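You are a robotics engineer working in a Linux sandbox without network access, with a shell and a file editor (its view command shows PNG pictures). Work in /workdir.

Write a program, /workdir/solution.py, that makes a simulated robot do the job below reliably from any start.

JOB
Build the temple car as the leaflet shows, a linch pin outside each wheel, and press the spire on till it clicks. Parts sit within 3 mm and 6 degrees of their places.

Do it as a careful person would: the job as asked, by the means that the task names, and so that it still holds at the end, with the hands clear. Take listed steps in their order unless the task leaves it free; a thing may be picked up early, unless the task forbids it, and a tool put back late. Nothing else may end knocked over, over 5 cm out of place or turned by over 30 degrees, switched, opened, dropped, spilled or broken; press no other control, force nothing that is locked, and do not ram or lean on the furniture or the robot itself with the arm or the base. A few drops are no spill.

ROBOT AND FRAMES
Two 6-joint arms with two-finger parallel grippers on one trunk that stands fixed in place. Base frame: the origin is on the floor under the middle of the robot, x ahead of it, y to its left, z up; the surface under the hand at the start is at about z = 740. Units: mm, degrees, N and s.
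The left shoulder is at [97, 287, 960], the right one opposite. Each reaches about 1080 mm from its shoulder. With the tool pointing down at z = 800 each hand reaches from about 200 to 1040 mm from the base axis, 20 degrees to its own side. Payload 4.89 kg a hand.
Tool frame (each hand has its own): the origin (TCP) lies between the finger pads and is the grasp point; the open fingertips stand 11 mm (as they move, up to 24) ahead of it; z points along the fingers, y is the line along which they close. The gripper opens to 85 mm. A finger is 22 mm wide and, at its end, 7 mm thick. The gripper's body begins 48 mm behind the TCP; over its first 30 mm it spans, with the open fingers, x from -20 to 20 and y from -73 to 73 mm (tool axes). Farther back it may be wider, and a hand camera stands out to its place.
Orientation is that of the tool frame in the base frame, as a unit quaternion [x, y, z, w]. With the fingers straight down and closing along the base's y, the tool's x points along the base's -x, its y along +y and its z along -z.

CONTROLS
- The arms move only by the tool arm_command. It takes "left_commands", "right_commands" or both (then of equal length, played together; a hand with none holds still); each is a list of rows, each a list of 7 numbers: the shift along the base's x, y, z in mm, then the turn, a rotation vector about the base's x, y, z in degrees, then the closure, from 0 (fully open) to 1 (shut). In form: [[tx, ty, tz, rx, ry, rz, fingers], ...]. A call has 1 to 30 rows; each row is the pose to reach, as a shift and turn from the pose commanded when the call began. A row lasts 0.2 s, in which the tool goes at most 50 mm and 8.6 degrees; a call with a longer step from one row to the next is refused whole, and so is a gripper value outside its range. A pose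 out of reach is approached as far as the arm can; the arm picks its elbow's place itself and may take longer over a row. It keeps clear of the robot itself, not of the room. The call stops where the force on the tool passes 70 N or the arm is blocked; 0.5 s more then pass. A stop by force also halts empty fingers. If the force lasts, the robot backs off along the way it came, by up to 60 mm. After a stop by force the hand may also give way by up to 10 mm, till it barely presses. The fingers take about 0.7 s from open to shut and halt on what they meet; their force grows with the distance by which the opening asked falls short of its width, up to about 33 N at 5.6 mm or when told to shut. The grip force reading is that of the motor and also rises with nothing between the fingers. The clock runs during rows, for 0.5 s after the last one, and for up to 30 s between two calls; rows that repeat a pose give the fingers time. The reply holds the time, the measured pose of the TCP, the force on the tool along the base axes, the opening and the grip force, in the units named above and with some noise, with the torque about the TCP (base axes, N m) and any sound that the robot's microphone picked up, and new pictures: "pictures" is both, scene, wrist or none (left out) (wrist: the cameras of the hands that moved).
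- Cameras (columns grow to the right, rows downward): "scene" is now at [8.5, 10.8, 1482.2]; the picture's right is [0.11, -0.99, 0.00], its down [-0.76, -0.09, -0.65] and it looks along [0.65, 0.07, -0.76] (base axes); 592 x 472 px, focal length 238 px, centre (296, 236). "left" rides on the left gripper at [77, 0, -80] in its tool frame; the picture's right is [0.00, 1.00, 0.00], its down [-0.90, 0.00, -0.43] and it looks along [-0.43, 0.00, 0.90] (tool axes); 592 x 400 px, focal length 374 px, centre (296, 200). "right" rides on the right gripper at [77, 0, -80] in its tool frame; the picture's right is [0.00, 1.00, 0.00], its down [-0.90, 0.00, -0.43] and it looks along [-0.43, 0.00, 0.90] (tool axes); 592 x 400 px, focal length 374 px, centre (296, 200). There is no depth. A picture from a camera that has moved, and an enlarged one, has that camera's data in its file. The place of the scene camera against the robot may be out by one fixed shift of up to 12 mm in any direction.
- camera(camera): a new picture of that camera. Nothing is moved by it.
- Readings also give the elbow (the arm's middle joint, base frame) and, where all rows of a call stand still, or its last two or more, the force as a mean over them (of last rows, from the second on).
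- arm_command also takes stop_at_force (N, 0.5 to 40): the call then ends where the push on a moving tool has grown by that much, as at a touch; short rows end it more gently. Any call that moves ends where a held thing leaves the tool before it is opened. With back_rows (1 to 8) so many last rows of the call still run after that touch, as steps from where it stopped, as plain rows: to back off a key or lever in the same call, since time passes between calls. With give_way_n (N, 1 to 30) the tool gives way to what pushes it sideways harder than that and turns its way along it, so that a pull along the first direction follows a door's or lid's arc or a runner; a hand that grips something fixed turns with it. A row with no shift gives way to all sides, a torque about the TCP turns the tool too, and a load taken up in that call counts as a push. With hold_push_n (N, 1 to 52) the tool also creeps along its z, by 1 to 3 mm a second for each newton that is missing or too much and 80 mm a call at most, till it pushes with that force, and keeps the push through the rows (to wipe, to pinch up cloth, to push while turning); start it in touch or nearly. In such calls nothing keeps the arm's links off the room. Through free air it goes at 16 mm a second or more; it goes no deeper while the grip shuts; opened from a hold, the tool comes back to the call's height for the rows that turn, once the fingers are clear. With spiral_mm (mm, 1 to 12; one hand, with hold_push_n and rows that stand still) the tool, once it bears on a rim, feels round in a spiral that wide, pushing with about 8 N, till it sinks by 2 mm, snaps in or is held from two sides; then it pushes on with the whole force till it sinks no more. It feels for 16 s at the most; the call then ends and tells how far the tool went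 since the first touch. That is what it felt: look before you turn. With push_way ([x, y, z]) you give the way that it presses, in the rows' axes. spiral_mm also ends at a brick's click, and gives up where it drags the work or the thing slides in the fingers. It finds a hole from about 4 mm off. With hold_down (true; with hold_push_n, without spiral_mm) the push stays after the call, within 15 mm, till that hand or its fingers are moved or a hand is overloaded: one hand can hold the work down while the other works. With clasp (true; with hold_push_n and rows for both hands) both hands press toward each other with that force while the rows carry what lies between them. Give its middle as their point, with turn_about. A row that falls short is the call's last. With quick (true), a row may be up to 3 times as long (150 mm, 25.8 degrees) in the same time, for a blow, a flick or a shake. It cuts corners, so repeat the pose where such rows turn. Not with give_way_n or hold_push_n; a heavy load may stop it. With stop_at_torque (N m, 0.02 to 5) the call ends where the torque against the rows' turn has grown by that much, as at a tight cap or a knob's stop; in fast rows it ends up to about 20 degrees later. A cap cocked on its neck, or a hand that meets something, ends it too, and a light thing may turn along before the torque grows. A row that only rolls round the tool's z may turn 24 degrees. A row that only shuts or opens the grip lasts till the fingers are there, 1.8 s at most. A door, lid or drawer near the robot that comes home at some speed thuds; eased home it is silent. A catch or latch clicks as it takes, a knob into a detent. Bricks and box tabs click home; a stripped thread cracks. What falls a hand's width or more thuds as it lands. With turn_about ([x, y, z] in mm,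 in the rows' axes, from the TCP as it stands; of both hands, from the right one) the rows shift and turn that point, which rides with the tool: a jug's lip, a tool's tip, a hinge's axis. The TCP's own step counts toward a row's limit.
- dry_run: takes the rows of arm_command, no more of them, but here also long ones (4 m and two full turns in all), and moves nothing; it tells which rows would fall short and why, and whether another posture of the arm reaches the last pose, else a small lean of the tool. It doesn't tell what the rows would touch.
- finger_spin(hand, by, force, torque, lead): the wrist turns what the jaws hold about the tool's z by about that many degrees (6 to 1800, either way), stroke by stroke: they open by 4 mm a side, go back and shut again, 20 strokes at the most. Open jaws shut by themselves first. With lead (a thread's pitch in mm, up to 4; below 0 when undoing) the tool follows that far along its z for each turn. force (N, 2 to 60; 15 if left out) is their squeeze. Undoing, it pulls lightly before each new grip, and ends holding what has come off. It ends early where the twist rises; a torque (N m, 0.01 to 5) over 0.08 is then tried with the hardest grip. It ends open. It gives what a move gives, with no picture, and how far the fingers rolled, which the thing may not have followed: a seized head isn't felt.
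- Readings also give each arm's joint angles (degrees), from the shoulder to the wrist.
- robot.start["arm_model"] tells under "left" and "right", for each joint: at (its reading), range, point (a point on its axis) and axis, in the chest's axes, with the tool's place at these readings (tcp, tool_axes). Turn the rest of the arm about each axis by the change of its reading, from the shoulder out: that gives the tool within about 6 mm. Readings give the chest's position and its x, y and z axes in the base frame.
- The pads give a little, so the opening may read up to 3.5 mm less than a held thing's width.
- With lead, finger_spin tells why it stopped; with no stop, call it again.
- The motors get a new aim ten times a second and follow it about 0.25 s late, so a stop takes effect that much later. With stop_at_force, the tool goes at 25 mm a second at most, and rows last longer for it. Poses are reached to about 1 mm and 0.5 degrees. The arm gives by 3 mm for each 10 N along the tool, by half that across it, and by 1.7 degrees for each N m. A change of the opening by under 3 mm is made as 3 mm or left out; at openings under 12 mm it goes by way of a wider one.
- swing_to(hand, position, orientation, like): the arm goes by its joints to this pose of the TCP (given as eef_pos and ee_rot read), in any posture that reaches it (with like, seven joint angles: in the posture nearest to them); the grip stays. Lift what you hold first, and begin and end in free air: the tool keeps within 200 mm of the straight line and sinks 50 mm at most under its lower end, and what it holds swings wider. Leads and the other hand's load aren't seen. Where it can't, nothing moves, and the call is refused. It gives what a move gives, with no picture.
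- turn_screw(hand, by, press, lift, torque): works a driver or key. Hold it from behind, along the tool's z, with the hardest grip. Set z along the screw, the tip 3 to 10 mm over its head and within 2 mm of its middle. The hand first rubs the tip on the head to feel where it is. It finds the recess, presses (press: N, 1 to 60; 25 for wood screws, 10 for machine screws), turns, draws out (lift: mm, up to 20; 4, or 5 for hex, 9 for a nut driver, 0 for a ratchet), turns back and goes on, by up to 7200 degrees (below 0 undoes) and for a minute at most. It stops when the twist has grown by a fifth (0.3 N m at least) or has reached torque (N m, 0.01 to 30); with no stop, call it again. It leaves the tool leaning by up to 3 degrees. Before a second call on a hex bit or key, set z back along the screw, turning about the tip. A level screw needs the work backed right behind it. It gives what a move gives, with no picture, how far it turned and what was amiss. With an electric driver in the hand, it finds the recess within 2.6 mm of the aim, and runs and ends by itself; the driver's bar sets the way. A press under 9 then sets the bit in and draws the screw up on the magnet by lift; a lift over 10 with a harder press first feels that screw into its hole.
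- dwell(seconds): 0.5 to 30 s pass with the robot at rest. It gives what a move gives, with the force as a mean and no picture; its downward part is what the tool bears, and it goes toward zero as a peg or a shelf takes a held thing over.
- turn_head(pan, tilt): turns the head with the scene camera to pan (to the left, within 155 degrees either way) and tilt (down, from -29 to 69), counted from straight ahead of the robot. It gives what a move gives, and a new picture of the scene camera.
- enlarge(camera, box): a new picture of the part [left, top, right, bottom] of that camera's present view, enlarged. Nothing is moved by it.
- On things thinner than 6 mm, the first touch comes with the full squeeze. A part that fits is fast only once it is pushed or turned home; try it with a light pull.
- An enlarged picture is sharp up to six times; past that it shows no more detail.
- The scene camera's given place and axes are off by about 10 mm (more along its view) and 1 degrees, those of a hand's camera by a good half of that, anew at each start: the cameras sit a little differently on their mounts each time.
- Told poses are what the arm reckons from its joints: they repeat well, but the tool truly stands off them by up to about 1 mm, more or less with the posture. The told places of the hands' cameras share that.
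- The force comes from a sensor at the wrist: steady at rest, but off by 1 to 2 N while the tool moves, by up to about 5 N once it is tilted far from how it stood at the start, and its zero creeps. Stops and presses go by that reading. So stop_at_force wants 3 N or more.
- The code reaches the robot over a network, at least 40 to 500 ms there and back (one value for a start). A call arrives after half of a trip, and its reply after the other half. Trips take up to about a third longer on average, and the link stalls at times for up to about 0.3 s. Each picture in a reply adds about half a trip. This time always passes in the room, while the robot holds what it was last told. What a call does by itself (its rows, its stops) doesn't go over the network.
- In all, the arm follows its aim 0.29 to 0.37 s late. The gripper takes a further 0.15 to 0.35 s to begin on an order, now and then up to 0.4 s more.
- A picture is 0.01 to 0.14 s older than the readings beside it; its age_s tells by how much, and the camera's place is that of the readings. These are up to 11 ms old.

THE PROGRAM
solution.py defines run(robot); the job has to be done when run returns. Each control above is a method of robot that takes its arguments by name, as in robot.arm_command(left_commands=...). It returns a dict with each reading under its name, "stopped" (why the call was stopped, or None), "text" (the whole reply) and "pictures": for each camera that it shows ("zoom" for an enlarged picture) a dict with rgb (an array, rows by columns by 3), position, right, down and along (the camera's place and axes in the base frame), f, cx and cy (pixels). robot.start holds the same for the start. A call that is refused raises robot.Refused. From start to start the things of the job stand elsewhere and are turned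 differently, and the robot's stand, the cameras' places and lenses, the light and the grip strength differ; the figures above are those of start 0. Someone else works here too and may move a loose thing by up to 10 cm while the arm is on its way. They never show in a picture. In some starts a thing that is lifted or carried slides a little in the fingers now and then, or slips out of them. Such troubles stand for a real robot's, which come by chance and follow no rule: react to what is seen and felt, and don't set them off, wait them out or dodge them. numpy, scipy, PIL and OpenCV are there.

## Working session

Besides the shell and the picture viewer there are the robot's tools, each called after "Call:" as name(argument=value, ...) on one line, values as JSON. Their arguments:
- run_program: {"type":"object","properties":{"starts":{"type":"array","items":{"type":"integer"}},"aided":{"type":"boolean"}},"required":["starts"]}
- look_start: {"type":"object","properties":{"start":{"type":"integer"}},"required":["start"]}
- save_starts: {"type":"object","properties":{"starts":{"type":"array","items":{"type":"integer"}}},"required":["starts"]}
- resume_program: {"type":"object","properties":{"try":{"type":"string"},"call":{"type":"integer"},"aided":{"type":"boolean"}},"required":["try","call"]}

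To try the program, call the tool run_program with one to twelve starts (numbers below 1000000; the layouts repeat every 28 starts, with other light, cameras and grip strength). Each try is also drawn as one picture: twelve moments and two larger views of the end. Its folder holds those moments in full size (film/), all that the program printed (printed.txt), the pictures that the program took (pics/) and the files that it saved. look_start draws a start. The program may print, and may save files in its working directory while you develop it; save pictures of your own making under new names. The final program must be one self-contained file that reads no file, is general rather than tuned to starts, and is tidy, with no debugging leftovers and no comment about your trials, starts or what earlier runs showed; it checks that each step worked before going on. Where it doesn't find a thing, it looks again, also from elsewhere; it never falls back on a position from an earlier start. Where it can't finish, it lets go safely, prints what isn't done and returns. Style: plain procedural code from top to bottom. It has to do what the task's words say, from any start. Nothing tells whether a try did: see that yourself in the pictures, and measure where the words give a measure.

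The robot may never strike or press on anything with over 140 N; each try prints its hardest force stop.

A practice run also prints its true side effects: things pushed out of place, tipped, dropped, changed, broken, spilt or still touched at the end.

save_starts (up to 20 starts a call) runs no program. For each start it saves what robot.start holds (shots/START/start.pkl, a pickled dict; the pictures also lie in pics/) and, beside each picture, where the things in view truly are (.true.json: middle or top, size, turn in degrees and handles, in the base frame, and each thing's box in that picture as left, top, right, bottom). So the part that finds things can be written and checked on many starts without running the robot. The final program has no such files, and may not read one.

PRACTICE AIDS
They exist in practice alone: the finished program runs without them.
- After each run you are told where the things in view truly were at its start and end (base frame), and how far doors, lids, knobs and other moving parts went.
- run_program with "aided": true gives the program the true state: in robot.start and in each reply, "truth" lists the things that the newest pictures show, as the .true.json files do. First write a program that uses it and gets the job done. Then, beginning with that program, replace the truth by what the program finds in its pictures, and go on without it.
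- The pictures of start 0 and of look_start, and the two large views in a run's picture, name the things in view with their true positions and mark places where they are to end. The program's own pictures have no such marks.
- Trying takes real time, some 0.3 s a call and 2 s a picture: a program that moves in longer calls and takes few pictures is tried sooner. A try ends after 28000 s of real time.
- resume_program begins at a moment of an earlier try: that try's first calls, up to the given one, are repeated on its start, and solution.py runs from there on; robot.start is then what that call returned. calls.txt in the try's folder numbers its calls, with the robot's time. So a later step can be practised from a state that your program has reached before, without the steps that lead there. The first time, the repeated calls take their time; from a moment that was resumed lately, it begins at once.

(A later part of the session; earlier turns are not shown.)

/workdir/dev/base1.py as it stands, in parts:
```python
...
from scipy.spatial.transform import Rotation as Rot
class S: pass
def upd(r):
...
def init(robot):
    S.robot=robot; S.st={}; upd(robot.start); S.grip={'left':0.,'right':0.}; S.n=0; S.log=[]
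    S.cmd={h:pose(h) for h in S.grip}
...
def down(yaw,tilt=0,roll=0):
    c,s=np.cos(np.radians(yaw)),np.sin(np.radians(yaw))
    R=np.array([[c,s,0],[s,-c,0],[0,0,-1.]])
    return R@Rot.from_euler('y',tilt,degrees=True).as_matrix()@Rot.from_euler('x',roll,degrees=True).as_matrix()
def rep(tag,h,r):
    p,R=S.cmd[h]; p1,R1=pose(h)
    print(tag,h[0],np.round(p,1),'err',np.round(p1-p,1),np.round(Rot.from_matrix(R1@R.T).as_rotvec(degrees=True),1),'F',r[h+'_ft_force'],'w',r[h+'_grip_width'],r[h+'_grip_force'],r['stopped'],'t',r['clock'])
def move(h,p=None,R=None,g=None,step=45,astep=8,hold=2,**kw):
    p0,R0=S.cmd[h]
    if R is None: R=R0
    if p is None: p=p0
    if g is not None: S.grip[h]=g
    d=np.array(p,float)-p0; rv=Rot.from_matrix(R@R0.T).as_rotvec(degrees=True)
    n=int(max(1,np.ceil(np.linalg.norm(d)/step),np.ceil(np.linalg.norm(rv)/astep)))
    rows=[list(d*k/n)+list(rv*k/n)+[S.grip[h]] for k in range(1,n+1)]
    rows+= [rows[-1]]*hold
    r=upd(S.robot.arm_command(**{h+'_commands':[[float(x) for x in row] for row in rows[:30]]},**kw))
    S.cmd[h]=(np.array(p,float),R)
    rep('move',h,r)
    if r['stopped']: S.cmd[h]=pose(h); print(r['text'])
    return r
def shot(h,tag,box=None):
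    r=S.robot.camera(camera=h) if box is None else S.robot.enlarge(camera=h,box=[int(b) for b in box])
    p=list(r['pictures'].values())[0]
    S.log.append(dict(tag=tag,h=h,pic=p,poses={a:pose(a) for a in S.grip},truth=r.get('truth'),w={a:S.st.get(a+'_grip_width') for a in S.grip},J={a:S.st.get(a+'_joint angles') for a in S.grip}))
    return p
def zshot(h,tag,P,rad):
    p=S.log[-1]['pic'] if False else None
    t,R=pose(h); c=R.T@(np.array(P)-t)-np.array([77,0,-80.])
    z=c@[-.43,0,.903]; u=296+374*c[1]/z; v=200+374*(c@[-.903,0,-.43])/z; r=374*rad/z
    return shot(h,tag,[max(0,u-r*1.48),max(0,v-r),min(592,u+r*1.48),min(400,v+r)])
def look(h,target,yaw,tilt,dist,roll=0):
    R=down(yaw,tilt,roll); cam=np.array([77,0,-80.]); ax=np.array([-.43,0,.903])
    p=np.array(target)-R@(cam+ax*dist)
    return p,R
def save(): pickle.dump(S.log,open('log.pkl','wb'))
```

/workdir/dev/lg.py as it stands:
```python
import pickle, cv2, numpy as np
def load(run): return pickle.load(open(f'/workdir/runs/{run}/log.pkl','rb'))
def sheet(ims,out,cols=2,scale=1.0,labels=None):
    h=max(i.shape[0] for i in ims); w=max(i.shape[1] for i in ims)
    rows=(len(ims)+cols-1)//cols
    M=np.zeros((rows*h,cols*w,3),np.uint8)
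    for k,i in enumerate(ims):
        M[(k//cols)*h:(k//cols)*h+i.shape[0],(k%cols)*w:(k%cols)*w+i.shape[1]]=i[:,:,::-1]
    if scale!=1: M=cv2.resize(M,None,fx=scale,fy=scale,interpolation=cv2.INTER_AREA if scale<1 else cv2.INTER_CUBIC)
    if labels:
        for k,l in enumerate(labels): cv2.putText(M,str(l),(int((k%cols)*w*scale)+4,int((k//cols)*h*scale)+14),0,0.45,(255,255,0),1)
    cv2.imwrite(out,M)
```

```bash
cd /workdir; grep -v '^[a-z_ ]*: ' runs/005_start1/printed.txt | sed 's/  */ /g' | cut -c1-170 | head -120
```

```text
move l [ 450. 450. 1100.] err [-0.6 0.2 0.1] [-0.2 -0.1 0. ] F [0.2, -0.6, 0.0] w 85.2 0.1 None t 2.0
dwell l [ 450. 450. 1100.] err [-0.2 0.1 0. ] [0. 0. 0.] F [0.3, -0.8, 0.0] w 85.2 0.0 None t 3.1
dwell l [ 450. 450. 1100.] err [-0.2 0.1 0. ] [0. 0. 0.] F [-0.1, -0.6, -0.2] w 85.2 0.1 None t 4.3
dwell l [ 450. 450. 1100.] err [-0.2 0.1 0. ] [0. 0. 0.] F [0.1, -0.7, 0.0] w 85.2 0.1 None t 5.5
head pan, tilt: [1.0, 48.3]
move r [647.1 11. 927.7] err [ 0.1 0.4 -0.4] [0. 0. 0.] F [-0.1, -0.2, 0.2] w 85.2 0.0 None t 8.1
dwell r [647.1 11. 927.7] err [ 0. 0.2 -0.5] [0. 0. 0.] F [-0.1, -0.2, 0.4] w 85.2 0.1 None t 9.3
[25.7, 35.7, 0.0, 74.5, 110.3, 90.0, 25.7]
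move r [ 662.7 11. 1027.4] err [-0.1 -0.2 -0.8] [-0.1 -0.2 -0.1] F [-0.2, 0.6, 0.4] w 85.2 0.1 None t 11.3
dwell r [ 662.7 11. 1027.4] err [-0.1 -0.1 -0.8] [-0.1 -0.2 -0.1] F [0.0, 0.7, 0.4] w 85.2 0.0 None t 12.5
[23.3, 43.5, 0.0, 44.2, 73.9, 84.4, 22.6]
move r [604.7 11. 912.5] err [-0.3 0.5 0. ] [-0.2 -0.1 0.1] F [-0.1, -0.7, -0.1] w 85.2 0.0 None t 14.9
dwell r [604.7 11. 912.5] err [-0.2 0.5 -0.1] [-0.2 -0. 0.1] F [-0.5, -0.6, 0.0] w 85.2 0.0 None t 16.1
[30.9, 28.3, 0.0, 96.7, 142.2, 100.3, 29.3]
move r [669.2 11.6 929.6] err [-0.4 0.1 -0.8] [ 0.1 0.1 -0.1] F [-0.4, -0.2, 0.6] w 85.2 0.0 None t 19.5
dwell r [669.2 11.6 929.6] err [-0.4 0.1 -0.6] [ 0. 0.1 -0.2] F [-0.4, 0.0, 0.7] w 85.2 0.1 None t 20.7
[27.2, 43.0, 0.0, 60.4, 95.9, 96.7, -42.2]
move r [668.5 11.4 929.6] err [-0.2 0. -0.6] [-0.1 -0.3 -0. ] F [-0.4, -0.1, -0.2] w 85.2 0.1 None t 23.9
dwell r [668.5 11.4 929.6] err [-0.2 0. -0.6] [-0.1 -0.3 -0. ] F [-0.4, -0.1, 0.0] w 85.2 0.1 None t 25.1
[28.1, 37.2, 0.0, 73.5, 114.6, 99.5, -112.2]
move r [616.2 20.6 949.3] err [-0.4 -0.3 -0.8] [ 0. -0. -0.] F [0.5, -0.3, 0.0] w 85.2 0.1 None t 28.4
dwell r [616.2 20.6 949.3] err [-0.4 -0.4 -0.8] [-0. 0. 0.1] F [0.4, -0.4, 0.0] w 85.2 0.0 None t 29.6
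[34.8, 32.9, 0.0, 79.7, 116.5, 111.9, -37.7]
move r [660. -41.9 949.3] err [ 0.1 0.2 -0.5] [-0. 0.1 -0.1] F [-0.7, 0.0, -0.1] w 85.2 0.1 None t 33.2
dwell r [660. -41.9 949.3] err [ 0.1 0.2 -0.4] [-0. 0.1 -0.1] F [-0.7, -0.3, -0.1] w 85.2 0.1 None t 34.4
[13.9, 32.1, 0.0, 78.6, 105.9, 68.2, 14.8]
move r [669.2 10.4 929.6] err [-0.5 0.1 -0.7] [-0. -0. -0.1] F [-0.2, -0.4, 0.6] w 85.2 0.1 None t 37.6
dwell r [669.2 10.4 929.6] err [-0.5 -0. -0.7] [-0. -0. -0.1] F [-0.4, -0.5, 0.7] w 85.2 0.0 None t 38.8
[21.6, 36.8, 0.0, 73.0, 110.1, 80.0, 91.7]
move r [668.5 10.6 929.6] err [-0.6 0.3 -0.4] [ 0.2 0.1 -0.1] F [-0.2, -0.2, -0.2] w 85.2 0.0 None t 42.1
dwell r [668.5 10.6 929.6] err [-0.6 0.3 -0.5] [0.2 0.1 0.1] F [-0.2, -0.4, -0.1] w 85.2 0.0 None t 43.2
[24.0, 33.6, 0.0, 81.0, 124.3, 87.0, 164.2]
move r [643.8 80.2 940.5] err [-0.4 0.5 -0.7] [0.1 0. 0.1] F [0.4, -0.7, 0.1] w 85.2 0.0 None t 46.7
dwell r [643.8 80.2 940.5] err [-0.4 0.4 -0.6] [ 0.1 0. -0. ] F [0.4, -0.8, -0.1] w 85.2 0.1 None t 47.9
[35.1, 44.6, 0.0, 57.5, 98.1, 104.4, 105.6]
move r [ 450. -450. 1100.] err [-0.4 0.1 -0.4] [0.1 0.1 0. ] F [0.3, -0.1, 0.4] w 85.2 0.2 None t 52.1
move l [647.1 11. 927.7] err [-0.4 0.2 0. ] [0. 0. 0.] F [0.4, -0.3, 0.2] w 85.2 0.1 None t 55.7
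dwell l [647.1 11. 927.7] err [-0.3 0.5 0.1] [0. 0. 0.] F [0.4, -0.1, 0.1] w 85.2 0.1 None t 56.9
[24.1, 33.9, 0.0, 77.4, 111.4, 90.0, 24.1]
move l [ 662.7 11. 1027.4] err [-0.3 0.1 0.3] [ 0.2 -0.2 -0. ] F [-0.5, 0.5, -1.3] w 85.2 0.0 None t 58.9
dwell l [ 662.7 11. 1027.4] err [-0.5 0.1 0.3] [ 0.2 -0.2 -0. ] F [-0.4, 0.1, -1.2] w 85.2 0.0 None t 60.1
[21.8, 41.3, 0.0, 47.8, 75.1, 84.7, 21.1]
move l [604.7 11. 912.5] err [ 0.1 0.1 -0.3] [-0. -0. 0.1] F [0.9, -1.1, 1.4] w 85.2 0.0 None t 62.5
dwell l [604.7 11. 912.5] err [ 0.1 0.1 -0.4] [-0. -0. 0.1] F [1.1, -0.7, 0.9] w 85.2 0.0 None t 63.7
[29.0, 26.6, 0.0, 99.5, 143.8, 99.6, 27.6]
move l [669.2 10.4 929.6] err [-0.1 0.5 -0.1] [0.1 0.1 0. ] F [-0.3, -0.5, -0.5] w 85.2 0.0 None t 67.2
dwell l [669.2 10.4 929.6] err [-0.1 0.5 0. ] [0.1 0.1 0.2] F [-0.2, -0.7, -0.5] w 85.2 0.0 None t 68.3
[25.7, 41.0, 0.0, 63.7, 97.3, 97.0, -43.7]
move l [668.5 10.6 929.6] err [-0.1 0.3 -0.2] [-0. -0.3 0. ] F [0.3, -0.6, 0.4] w 85.2 0.0 None t 71.5
dwell l [668.5 10.6 929.6] err [-0.1 0.3 -0.3] [-0. -0.3 0. ] F [0.4, -0.9, 0.3] w 85.2 0.1 None t 72.7
[26.5, 35.4, 0.0, 76.6, 116.2, 99.2, -113.8]
move l [715.7 37.6 949.3] err [0.2 0. 0.4] [-0.1 0.1 -0.2] F [-0.4, 0.5, -1.0] w 85.2 0.0 None t 76.2
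dwell l [715.7 37.6 949.3] err [0.2 0. 0.3] [-0.1 0.1 -0.2] F [-0.8, 0.6, -1.2] w 85.2 0.1 None t 77.4
[18.5, 54.9, 0.0, 34.2, 67.3, 85.1, -51.0]
move l [660. -41.9 949.3] err [-0.4 -0.1 -0.1] [-0.1 -0.1 -0.1] F [0.0, -0.1, -0.3] w 85.2 0.1 None t 80.8
dwell l [660. -41.9 949.3] err [-0.3 0. 0. ] [-0.1 -0.1 -0.1] F [0.0, 0.2, -0.3] w 85.2 0.1 None t 82.0
[31.2, 53.6, 0.0, 37.4, 72.2, 102.0, 31.4]
move l [669.2 11.6 929.6] err [0.4 0.1 0.4] [-0.2 0.3 -0.1] F [0.2, -0.3, -0.5] w 85.2 0.1 None t 85.5
dwell l [669.2 11.6 929.6] err [0.3 0. 0.3] [-0.2 0.3 -0.1] F [0.3, -0.5, -0.6] w 85.2 0.1 None t 86.6
[19.9, 35.4, 0.0, 75.3, 110.4, 79.7, 89.8]
move l [668.5 11.4 929.6] err [-0.1 0.1 -0.4] [-0.2 0.2 0.2] F [0.6, -0.6, -0.1] w 85.2 0.0 None t 89.9
dwell l [668.5 11.4 929.6] err [-0.1 0.1 -0.5] [-0.2 0.2 0. ] F [0.6, -0.7, 0.3] w 85.2 0.1 None t 91.1
[22.2, 32.1, 0.0, 83.5, 125.0, 86.7, 162.6]
move l [643.8 -58.2 940.5] err [-0.4 0. -0.1] [ 0.1 -0.1 0. ] F [0.5, -0.5, 0.8] w 85.2 0.1 None t 94.5
dwell l [643.8 -58.2 940.5] err [-0.4 0. -0.1] [ 0.1 -0.1 0. ] F [0.4, -0.4, 0.7] w 85.2 0.1 None t 95.7
[33.8, 42.2, 0.0, 61.8, 100.4, 104.7, 104.3]
move l [ 450. 450. 1100.] err [-0.1 -0.4 0.2] [-0.2 0. 0.2] F [0.0, -0.8, -0.1] w 85.2 0.1 None t 99.8
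real 71.59219670295715
move l [ 600. 130. 1000.] err [-0.1 0. -0.4] [-0.1 0. 0.2] F [0.1, -0.3, -0.1] w 85.2 0.1 None t 102.8
move r [ 487.7 -64.6 1095.3] err [-0.4 0.2 -0.8] [-0.2 0.2 0.1] F [-1.4, -1.2, -0.4] w 85.2 0.0 None t 106.3
[5.7, -2.9, 0.0, 134.9, 182.4, 42.9, -31.2]
move l [ 600. 130. 1000.] err [-0.3 0.4 -0.1] [-0.2 0.2 0.1] F [0.0, 0.0, -0.2] w 85.2 0.2 None t 108.3
move l [ 600. 130. 1000.] err [-0.4 0.4 -0.1] [-0.2 0.2 0.1] F [0.0, -0.2, -0.2] w 85.2 0.1 None t 110.3
move l [ 600. 130. 1000.] err [-0.4 0.4 -0.1] [-0.2 0.2 0.1] F [-0.2, -0.3, -0.4] w 57.1 0.0 None t 113.7
move l [ 600. 130. 1000.] err [-0.4 0.4 -0.1] [-0.2 0.2 0.1] F [0.1, 0.0, -0.2] w 29.3 0.1 None t 116.9
move l [ 600. 130. 1000.] err [-0.4 0.4 -0.1] [-0.2 0.2 0.1] F [0.1, 0.0, -0.4] w 12.5 0.0 None t 120.1
move l [ 600. 130. 1000.] err [-0.4 0.4 -0.1] [-0.2 0.2 0.1] F [0.2, 0.1, -0.4] w 0.0 27.0 None t 123.2
move l [ 600. 130. 1000.] err [-0.4 0.4 -0.1] [-0.1 -0.1 0.1] F [0.1, -0.5, -0.4] w 0.0 27.0 None t 127.6
move l [ 600. 130. 1000.] err [-0.4 0.4 0. ] [-0.1 -0.1 0. ] F [0.3, -0.4, -0.3] w 85.2 0.1 None t 130.6
move l [ 600. 130. 1000.] err [-0.4 0.4 0. ] [-0.1 -0.1 0. ] F [0.1, -0.4, -0.2] w 57.1 0.0 None t 133.7
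move l [ 600. 130. 1000.] err [-0.4 0.4 0. ] [-0.1 -0.1 0. ] F [0.0, -0.5, -0.4] w 30.5 0.1 None t 136.6
move l [ 600. 130. 1000.] err [-0.4 0.4 0. ] [-0.1 -0.1 0. ] F [0.1, -0.5, -0.3] w 12.5 0.1 None t 139.6
move l [ 600. 130. 1000.] err [-0.4 0.4 0. ] [-0.1 -0.1 0. ] F [-0.1, -0.5, -0.2] w 0.0 27.1 None t 142.6
move r [ 450. -450. 1100.] err [-0.3 -0.2 -0.4] [-0. -0.2 0.1] F [-0.3, -0.6, 0.1] w 85.2 0.0 None t 146.6
move l [680. 500. 790.] err [-0.2 0.3 0.1] [0.1 0.1 0. ] F [0.1, -0.5, -0.5] w 0.0 27.1 None t 150.2
move l [680. 500. 740.] err [-0.1 0. 24. ] [0.1 0.1 0. ] F [-0.3, -0.4, 0.7] w 0.0 28.0 stopped in row 15 (left hand): the force on the tool changed by as much as was ask
left joints allow a turn about the tool's z of: [150.0, -190.0]
head pan, tilt: [1.0, 48.3]
stopped in row 15 (left hand): the force on the tool changed by as much as was asked; the commanded pose now lies on the row's line, as far along as the tool got
dwell l [679.9 500. 764. ] err [0.1 0.1 0. ] [0. 0. 0.] F [0.1, 0.1, 0.3] w 0.0 27.2 None t 155.1
move l [680. 500. 790.] err [-0.1 0.1 0.2] [-0.3 -0.1 0. ] F [0.2, -0.3, -0.8] w 12.0 0.1 None t 156.9
move l [680. 500. 740.] err [-0.2 -0.1 24.4] [-0.3 -0.1 0. ] F [0.5, -0.5, 0.8] w 12.0 0.0 stopped in row 15 (left hand): the force on the tool changed by as much as was 
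left joints allow a turn about the tool's z of: [150.0, -190.0]
head pan, tilt: [1.0, 48.3]
stopped in row 15 (left hand): the force on the tool changed by as much as was asked; the commanded pose now lies on the row's line, as far along as the tool got
dwell l [679.8 499.9 764.4] err [0. 0.1 0. ] [0. 0. 0.] F [0.2, -0.3, 0.3] w 12.0 0.1 None t 161.8
move l [680. 500. 790.] err [-0.1 -0.3 -0.2] [ 0.2 -0.1 0. ] F [0.3, -0.4, -0.5] w 30.0 0.0 None t 163.7
move l [680. 500. 740.] err [ 0.3 0. 23.7] [ 0.2 -0.1 0. ] F [0.4, -0.4, 0.5] w 30.0 0.0 stopped in row 15 (left hand): the force on the tool changed by as much as was as
left joints allow a turn about the tool's z of: [150.0, -190.0]
head pan, tilt: [1.0, 48.3]
stopped in row 15 (left hand): the force on the tool changed by as much as was asked; the commanded pose now lies on the row's line, as far along as the tool got
dwell l [680.3 500. 763.7] err [0. 0. 0.] [0. 0. 0.] F [0.1, -0.4, 0.4] w 30.0 0.0 None t 168.6
move l [680. 500. 790.] err [ 0. -0.1 -0.4] [ 0.2 -0.1 0. ] F [0.1, -0.4, -0.3] w 56.9 0.2 None t 170.4
move l [680. 500. 740.] err [ 0.1 0.3 19.6] [ 0.1 -0. -0.1] F [-0.2, -0.1, 1.2] w 56.9 0.5 stopped in row 18 (left hand): the force on the tool changed by as much as was 
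left joints allow a turn about the tool's z of: [150.0, -190.0]
head pan, tilt: [1.0, 48.3]
stopped in row 18 (left hand): the force on the tool changed by as much as was asked; the commanded pose now lies on the row's line, as far along as the tool got
dwell l [680.1 500.3 759.6] err [0. 0. 0.1] [ 0.1 -0.1 -0. ] F [0.3, -0.3, 0.7] w 56.9 0.1 None t 175.8
move l [680. 500. 790.] err [-0.1 -0.1 -0.1] [-0.3 0.2 0. ] F [0.0, -0.1, -0.3] w 84.7 0.1 None t 177.6
move l [680. 500. 740.] err [-0.2 -0.4 11.2] [-0.2 0.2 0. ] F [0.0, -0.4, 0.6] w 85.2 0.1 stopped in row 22 (left hand): the force on the tool changed by as much as was a
left joints allow a turn about the tool's z of: [150.0, -190.0]
head pan, tilt: [1.0, 48.3]
stopped in row 22 (left hand): the force on the tool changed by as much as was asked; the commanded pose now lies on the row's line, as far along as the tool got
dwell l [679.8 499.6 751.2] err [0. 0. 0.1] [-0. -0. -0.1] F [0.1, -0.6, 0.7] w 84.7 0.0 None t 183.8
move l [680. 500. 900.] err [-0.5 0. -0.1] [-0.1 -0. -0.1] F [0.0, -0.3, -0.8] w 84.7 0.1 None t 185.8
real 139.48128700256348
```

```bash
cd /workdir/dev; python3 -c "
from lg import *
L=load('005_start1')
G=[e for e in L if e['tag']=='grip']; Z=[e for e in L if e['tag']=='gripz']; O=[e for e in L if e['tag']=='own']
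sheet([e['pic']['rgb'] for e in [G[0],G[3],G[5],G[8],O[1],O[3]]],'../tmp/a.png')
"
```

```text
(no output)
```

View /workdir/tmp/a.png

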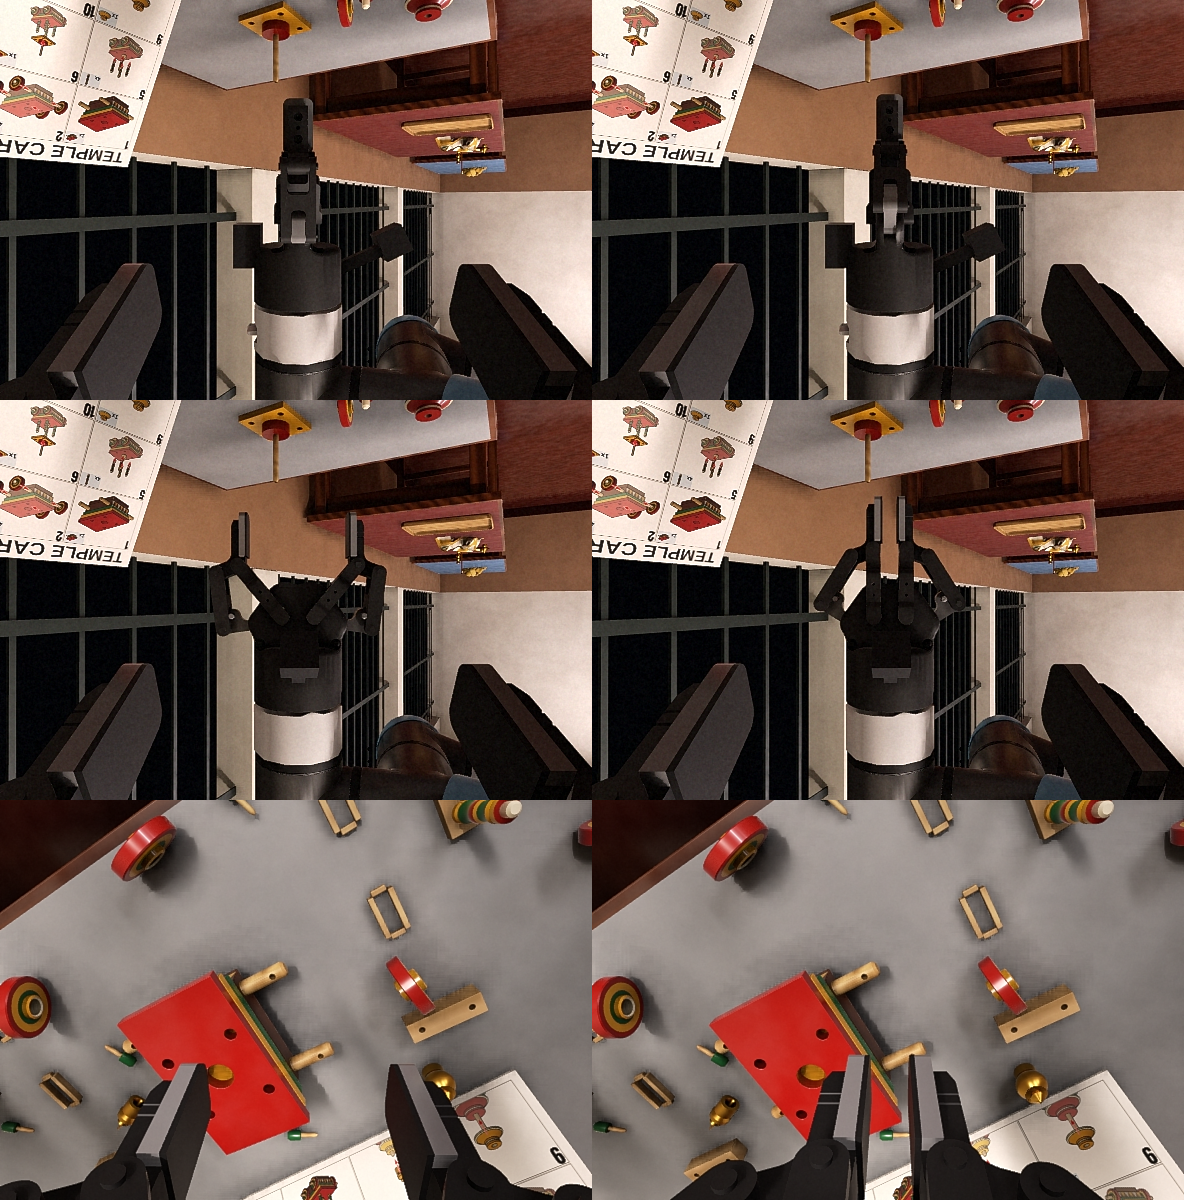

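```bash
cd /workdir/dev; cat >> lg.py <<'EOF'
def proj(p,P):
    P=np.asarray(P,float)-np.asarray(p['position'])
    z=P@np.asarray(p['along'])
    return np.stack([p['cx']+p['f']*(P@np.asarray(p['right']))/z, p['cy']+p['f']*(P@np.asarray(p['down']))/z],-1)
def rect(p,O,U,V,ur,vr,s,grid=10,gamma=1.0):
    u=np.arange(ur[0],ur[1],1/s); v=np.arange(vr[0],vr[1],1/s)
    P=np.asarray(O)+u[None,:,None]*np.asarray(U)+v[:,None,None]*np.asarray(V)
    q=proj(p,P).astype(np.float32)-0.5
    im=cv2.remap(np.ascontiguousarray(p['rgb']),q[...,0],q[...,1],cv2.INTER_CUBIC)
    im=(255*(im/255.)**gamma).astype(np.uint8)
    o=im.copy()
    for a in range(int(np.ceil(ur[0]/grid))*grid,int(ur[1]),grid):
        x=int(round((a-ur[0])*s)); cv2.line(o,(x,0),(x,im.shape[0]),(0,255,255),1)
    for a in range(int(np.ceil(vr[0]/grid))*grid,int(vr[1]),grid):
        y=int(round((a-vr[0])*s)); cv2.line(o,(0,y),(im.shape[1],y),(0,255,255),1)
    im=cv2.addWeighted(im,0.75,o,0.25,0)
    k=max(1,int(np.ceil(32/(grid*s))))*grid
    for a in range(int(np.ceil(ur[0]/k))*k,int(ur[1]),k): cv2.putText(im,str(a),(int((a-ur[0])*s),10),0,0.35,(255,255,0),1)
    for a in range(int(np.ceil(vr[0]/k))*k,int(vr[1]),k): cv2.putText(im,str(a),(0,int((a-vr[0])*s)),0,0.35,(255,255,0),1)
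    return im
EOF
python3 -c "
from lg import *
L=load('005_start1')
G=[e for e in L if e['tag']=='grip']; Z=[e for e in L if e['tag']=='gripz']
ims=[]
for e,ax in [(Z[5],1),(Z[6],1),(Z[8],1),(Z[3],0)]:
    t,R=e['poses']['left']
    ims.append(rect(e['pic'],t+R[:,0]*(11 if ax==1 else 0),R[:,ax],R[:,2],(-80,80),(-80,35),4,gamma=0.5))
for e,ax in [(G[5],1),(G[3],0)]:
    t,R=e['poses']['left']
    ims.append(rect(e['pic'],t,R[:,ax],R[:,2],(-145,145),(-180,30),2.2,gamma=0.5))
sheet(ims,'../tmp/a.png')
"
```

```text
(no output)
```

View /workdir/tmp/a.png

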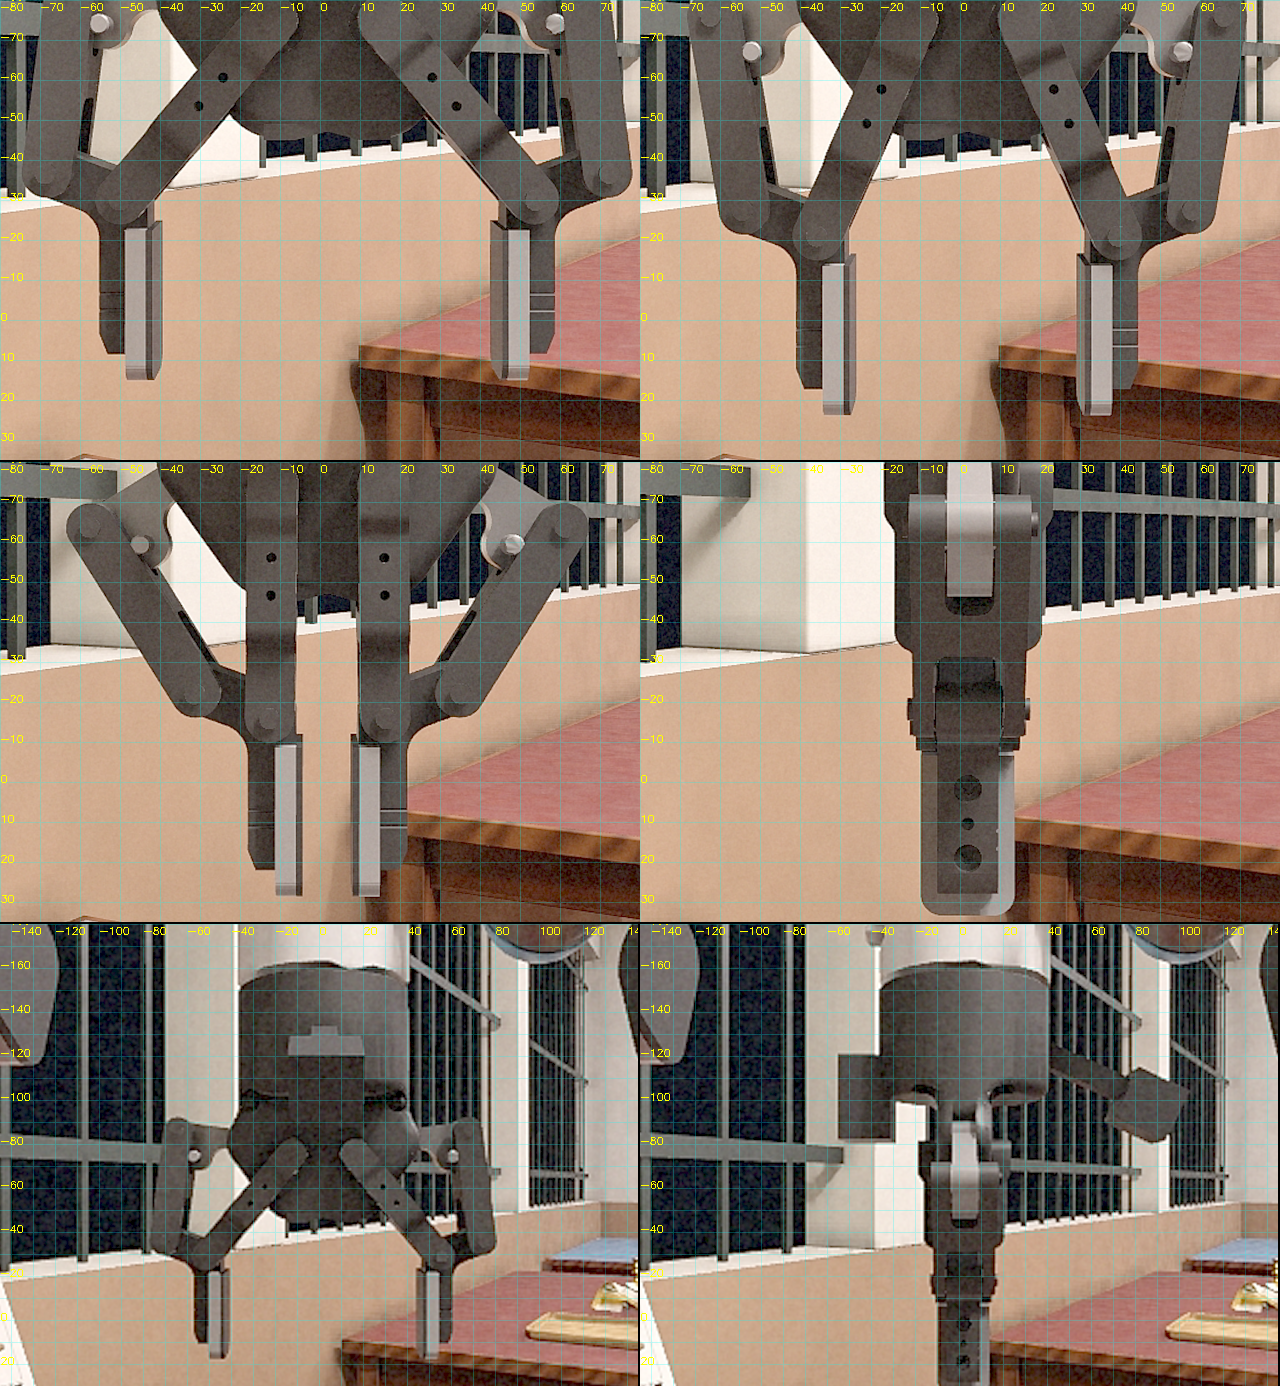

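```bash
cd /workdir; sed -i "s/if r\['stopped'\]: S.cmd\[h\]=pose(h); print(r\['text'\])/if r['stopped']: S.cmd[h]=pose(h)/; s/^    print(tag,h\[0\]/    print(file=LOG,*(tag,h[0]/; s/'t',r\['clock'\])$/'t',r['clock']),flush=True)/; s/^class S: pass/class S: pass\nLOG=open('log.txt','w')/" dev/base1.py; cat dev/base1.py > solution.py; cat >> solution.py <<'EOF'
def tip(w): return np.interp(w,[0,12,30,57,85],[24,24.4,23.7,19.6,11.2])
def run(robot):
    init(robot)
    def show(h,tag,xy,ztip,yaw,w,wopen,cz,rad,views,spin=(0,)):
        o='left' if h=='right' else 'right'; sg=1 if h=='right' else -1
        z=ztip+tip(w)
        move(h,[xy[0],xy[1],960],down(yaw),g=1-wopen/85)
        move(h,[xy[0],xy[1],z+20]); move(h,[xy[0],xy[1],z],step=5,stop_at_force=8)
        move(h,g=1,hold=2)
        shot(h,tag+'_own')
        move(h,[xy[0],xy[1],z+40],step=10); move(h,[xy[0],xy[1],1000],step=30)
        c=np.array([620,-sg*60,1000+cz-z])
        for sp in spin:
            move(h,[620,-sg*60,1000],down(sp+180+sg*30),step=30)
            for el in views:
                p,R=look(o,c,sg*60 ,0,260)
                R=down(sg*-60,90+25.5+el) if False else down(180-sg*60,-64.5-el)
                p=c-R@(np.array([77,0,-80.])+np.array([-.43,0,.903])*260)
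                move(o,p,R)
                zshot(o,tag+'_%d_%d'%(sp,el),c,rad)
        move(h,[xy[0],xy[1],1000],down(yaw),step=30)
        move(h,[xy[0],xy[1],z+20],step=30); move(h,[xy[0],xy[1],z-1],step=5,stop_at_force=5)
        move(h,g=1-wopen/85,hold=2); move(h,[xy[0],xy[1],960])
    try:
        move('left',[450,450,1100])
        show('right','pillar',(530,-280),808,180,16,40,783,52,(0,25))
        show('right','wheel',(539,-131),763,180+62,57,72,768,34,(0,),(0,90))
        show('right','green',(611,-427),756,180,52,70,752,34,(0,30))
        show('right','yellow',(847,-366),756,180,26,44,752,25,(0,30))
        show('right','spire',(696,-151),748,180+21,24,44,752,25,(0,),(90,0,-180))
        show('right','pin',(631,-108),742,201,12,26,746,25,(0,),(90,))
        move('left',[450,450,1100],down(180))
        move('right',[450,-450,1100],down(180))
        show('left','urn',(818,171),761,180,32,50,765,32,(0,25))
        show('left','canopy',(802,410),825,182,9,40,795,65,(0,30))
        show('left','red',(554,479),756,180,38,56,752,30,(0,30))
        move('left',[450,450,1100],down(180))
        h='right'
        move(h,[500,-300,1000],down(180))
        for tag,c,yaw,tilt,rad in (('side',[669,-70,780],-90,-40,60),('end',[590,11,780],180,-42,65),('top',[669,11,818],180,10,70),('axle',[620,-62,770],-90,20,40),('racks',[610,-230,750],180,10,110),('racks2',[745,-200,750],180,-35,40),('racks3',[530,-230,750],180,-35,50),('racks4',[560,-280,750],-90,-35,50)):
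            p,R=look(h,c,yaw,tilt,280)
            move(h,[p[0],p[1],1000],R); move(h,p); zshot(h,tag,c,rad); move(h,[p[0],p[1],1000])
        for tag,c,yaw,tilt,d in (('leaf',[900,60,820],180,-20,450),('leaf2',[900,-60,800],-100,-20,400),('leaf3',[900,0,800],180,-5,500)):
            p,R=look(h,c,yaw,tilt,d)
            move(h,[p[0],p[1],1100],R); move(h,p); shot(h,tag)
    finally:
        save()
EOF
```

```text
(no output)
```

Call:
run_program(starts=[1], aided=true)

```text
start 1: the program ran to its end; ended at 400 s after 202 calls; force stops 1, the hardest at 183 N; side effects: none; picture: runs/006_start1/film.png
truly, at the start (base frame, mm): car body middle [669.0, 11.0, 779.0], turned -92.0 degrees; car wheel middle [656.0, 377.0, 768.0], turned -11.0 degrees; linch pin middle [631.0, -108.0, 746.0], turned 111.0 degrees; car pillar middle [530.0, 280.0, 787.0], turned -90.0 degrees; car wheel middle [696.0, 188.0, 768.0], turned -80.0 degrees; linch pin middle [493.0, 135.0, 746.0], turned -72.0 degrees; car pillar middle [590.0, 280.0, 787.0], turned -90.0 degrees; car wheel middle [539.0, -131.0, 768.0], turned -118.0 degrees; linch pin middle [650.0, -284.0, 746.0], turned -43.0 degrees; car pillar middle [530.0, -280.0, 787.0], turned -90.0 degrees; car wheel middle [489.0, 55.0, 768.0], turned 13.0 degrees; linch pin middle [824.0, 4.0, 746.0], turned -28.0 degrees; car pillar middle [590.0, -280.0, 787.0], turned -90.0 degrees; little brass urn middle [818.0, 171.0, 765.0], turned -13.0 degrees; car canopy middle [802.0, 410.0, 795.0], turned -88.0 degrees; green roof tier middle [611.0, -427.0, 752.0], turned -105.0 degrees
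truly, at the end (base frame, mm): car body middle [684.0, 21.0, 779.0], turned -85.0 degrees; car wheel middle [656.0, 377.0, 768.0], turned -11.0 degrees; linch pin middle [647.0, -131.0, 746.0], turned -71.0 degrees; car pillar middle [530.0, 280.0, 787.0], turned -90.0 degrees; car wheel middle [696.0, 188.0, 768.0], turned -80.0 degrees; linch pin middle [493.0, 135.0, 746.0], turned -72.0 degrees; car pillar middle [590.0, 280.0, 787.0], turned -90.0 degrees; car wheel middle [539.0, -132.0, 768.0], turned -118.0 degrees; car pillar middle [530.0, -280.0, 787.0], turned -90.0 degrees; car wheel middle [489.0, 55.0, 768.0], turned 13.0 degrees; linch pin middle [824.0, 4.0, 746.0], turned -28.0 degrees; car pillar middle [590.0, -280.0, 787.0], turned -90.0 degrees; little brass urn middle [816.0, 132.0, 755.0], turned -3.0 degrees; car canopy middle [803.0, 410.0, 795.0], turned -88.0 degrees; red roof tier middle [553.0, 414.0, 752.0], turned -18.0 degrees; yellow roof tier middle [847.0, -366.0, 752.0], turned -49.0 degrees
```

```bash
cd /workdir; sed 's/  */ /g' runs/006_start1/log.txt | awk '/stopped/ || ($0 ~ / 2[0-9]\.[0-9] None/ && !p) {print substr($0,1,200)} {p=($0 ~ / 2[0-9]\.[0-9] None/)}' | sed 's/the force on the tool changed.*got/TOUCH/' | head -40; cd dev;  python3 -c "
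from lg import *
L=load('006_start1')
print([(e['tag'],e['w']['left'],e['w']['right']) for e in L])
Z=[e for e in L if not e['tag'].endswith('own')]
sheet([e['pic']['rgb'] for e in Z[:20]],'../tmp/a.png',4,0.55,labels=[e['tag'] for e in Z[:20]])
"
```

```text
move r [ 539. -131. 781.6] err [ 0.6 -0.1 5.4] [-0.2 0.1 0. ] F [0.0, -0.3, 0.3] w 56.9 36.8 stopped in row 6 (right hand): the force on the tool changed by as much as was asked; the commanded pose no
move r [ 611. -427. 775.4] err [ 0. -0.1 1.4] [-0.2 -0.2 0.2] F [-0.2, -0.4, 0.7] w 52.1 36.8 stopped in row 7 (right hand): the force on the tool changed by as much as was asked; the commanded pose n
move r [ 620. -60. 1000.] err [ 0.7 0.2 -0.2] [-0.2 -0.1 32.3] F [0.2, -0.4, 0.3] w 0.0 20.2 stopped in row 8 (right hand): the held thing left the tool; the commanded pose is now the measured one t 1
move r [ 696. -151. 791.9] err [-75.4 93. 6.9] [ -0.7 -0.3 175.8] F [-1.0, -3.2, 17.2] w 0.0 29.0 None t 170.9
move r [ 696. -151. 770.9] err [-75.5 94. 29.6] [ -1. -0.5 175.8] F [0.0, 1.4, 4.9] w 0.0 30.1 stopped in row 2 (right hand): the force on the tool changed by as much as was asked; the commanded pose 
move r [ 631. -108. 786.4] err [-69.3 85.7 -22.6] [ 0.4 -0.1 -1. ] F [-2.5, -1.1, 5.5] w 25.7 0.7 stopped in row 3 (right hand): the force on the tool passed its limit at 183 N (the readings are from 
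move r [ 631. -108. 766.4] err [ 0.6 -0.1 -0.3] [ 0.1 -0.1 0.1] F [-0.3, -0.5, 0.1] w 0.0 29.7 None t 190.1
move l [ 818. 171. 1000.] err [ 1.3 -0.6 -57.1] [-0.3 0.7 -0.1] F [-0.2, -0.7, -0.4] w 0.0 29.7 stopped in row 5 (left hand): the held thing left the tool; the commanded pose is now the measured one t
move l [ 620. 60. 1000.] err [0.2 0.1 0.5] [-0.3 0.2 0.2] F [0.1, -0.6, -0.3] w 0.0 29.4 None t 236.2
move l [818. 171. 804.4] err [ 0. -0.1 0.1] [-0.3 0.1 0. ] F [-0.4, -0.3, -0.3] w 0.0 29.7 None t 247.5
move l [818. 171. 783.4] err [0.2 0. 3.8] [-0.3 0.1 0. ] F [0.0, 0.2, -0.2] w 0.0 30.1 stopped in row 7 (left hand): the force on the tool changed by as much as was asked; the commanded pose now lies 
move r [544.2 -71.3 898.9] err [-5.1 0.4 19. ] [-2.6 1.2 -0.4] F [-1.4, -1.2, -0.7] w 25.9 0.0 stopped in row 5 (right hand): the arm was blocked (forearm on something outside); the commanded pose is 
move l [554. 479. 778.5] err [ 0. 0.2 -0.3] [ 0.1 -0.3 0.1] F [-0.2, -0.2, -0.3] w 0.0 27.3 None t 296.3
move l [ 554. 479. 1000.] err [ 0. 0.1 -0.5] [-0.1 -0.2 0.1] F [-0.1, -0.6, -0.7] w 0.0 27.8 None t 314.3
[('pillar_own', 85.2, 15.6), ('pillar_0_0', 85.2, 15.6), ('pillar_0_25', 85.2, 15.6), ('wheel_own', 85.2, 56.9), ('wheel_0_0', 85.2, 56.9), ('wheel_90_0', 85.2, 56.9), ('green_own', 85.2, 52.1), ('green_0_0', 85.2, 52.1), ('green_0_30', 85.2, 52.1), ('yellow_own', 85.2, 28.1), ('yellow_0_0', 85.2, 28.1), ('yellow_0_30', 85.2, 28.1), ('spire_own', 85.2, 29.5), ('spire_90_0', 85.2, 28.3), ('spire_0_0', 85.2, 0.0), ('spire_-180_0', 85.2, 0.0), ('pin_own', 85.2, 0.0), ('pin_90_0', 85.2, 0.0), ('urn_own', 31.2, 25.9), ('urn_0_0', 0.0, 25.9), ('urn_0_25', 0.0, 25.9), ('canopy_own', 10.1, 25.9), ('canopy_0_0', 10.1, 25.9), ('canopy_0_30', 10.1, 25.9), ('red_own', 0.0, 25.9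), ('red_0_0', 0.0, 25.9), ('red_0_30', 0.0, 25.9), ('side', 56.4, 25.9), ('end', 56.4, 25.9), ('top', 56.4, 25.9), ('axle', 56.4, 25.9), ('racks', 56.4, 25.9), ('racks2', 56.4, 25.9), ('racks3', 56.4, 25.9), ('racks4', 56.4, 25.9), ('leaf', 56.4, 25.9), ('leaf2', 56.4, 25.9), ('leaf3', 56.4, 25.9)]
```

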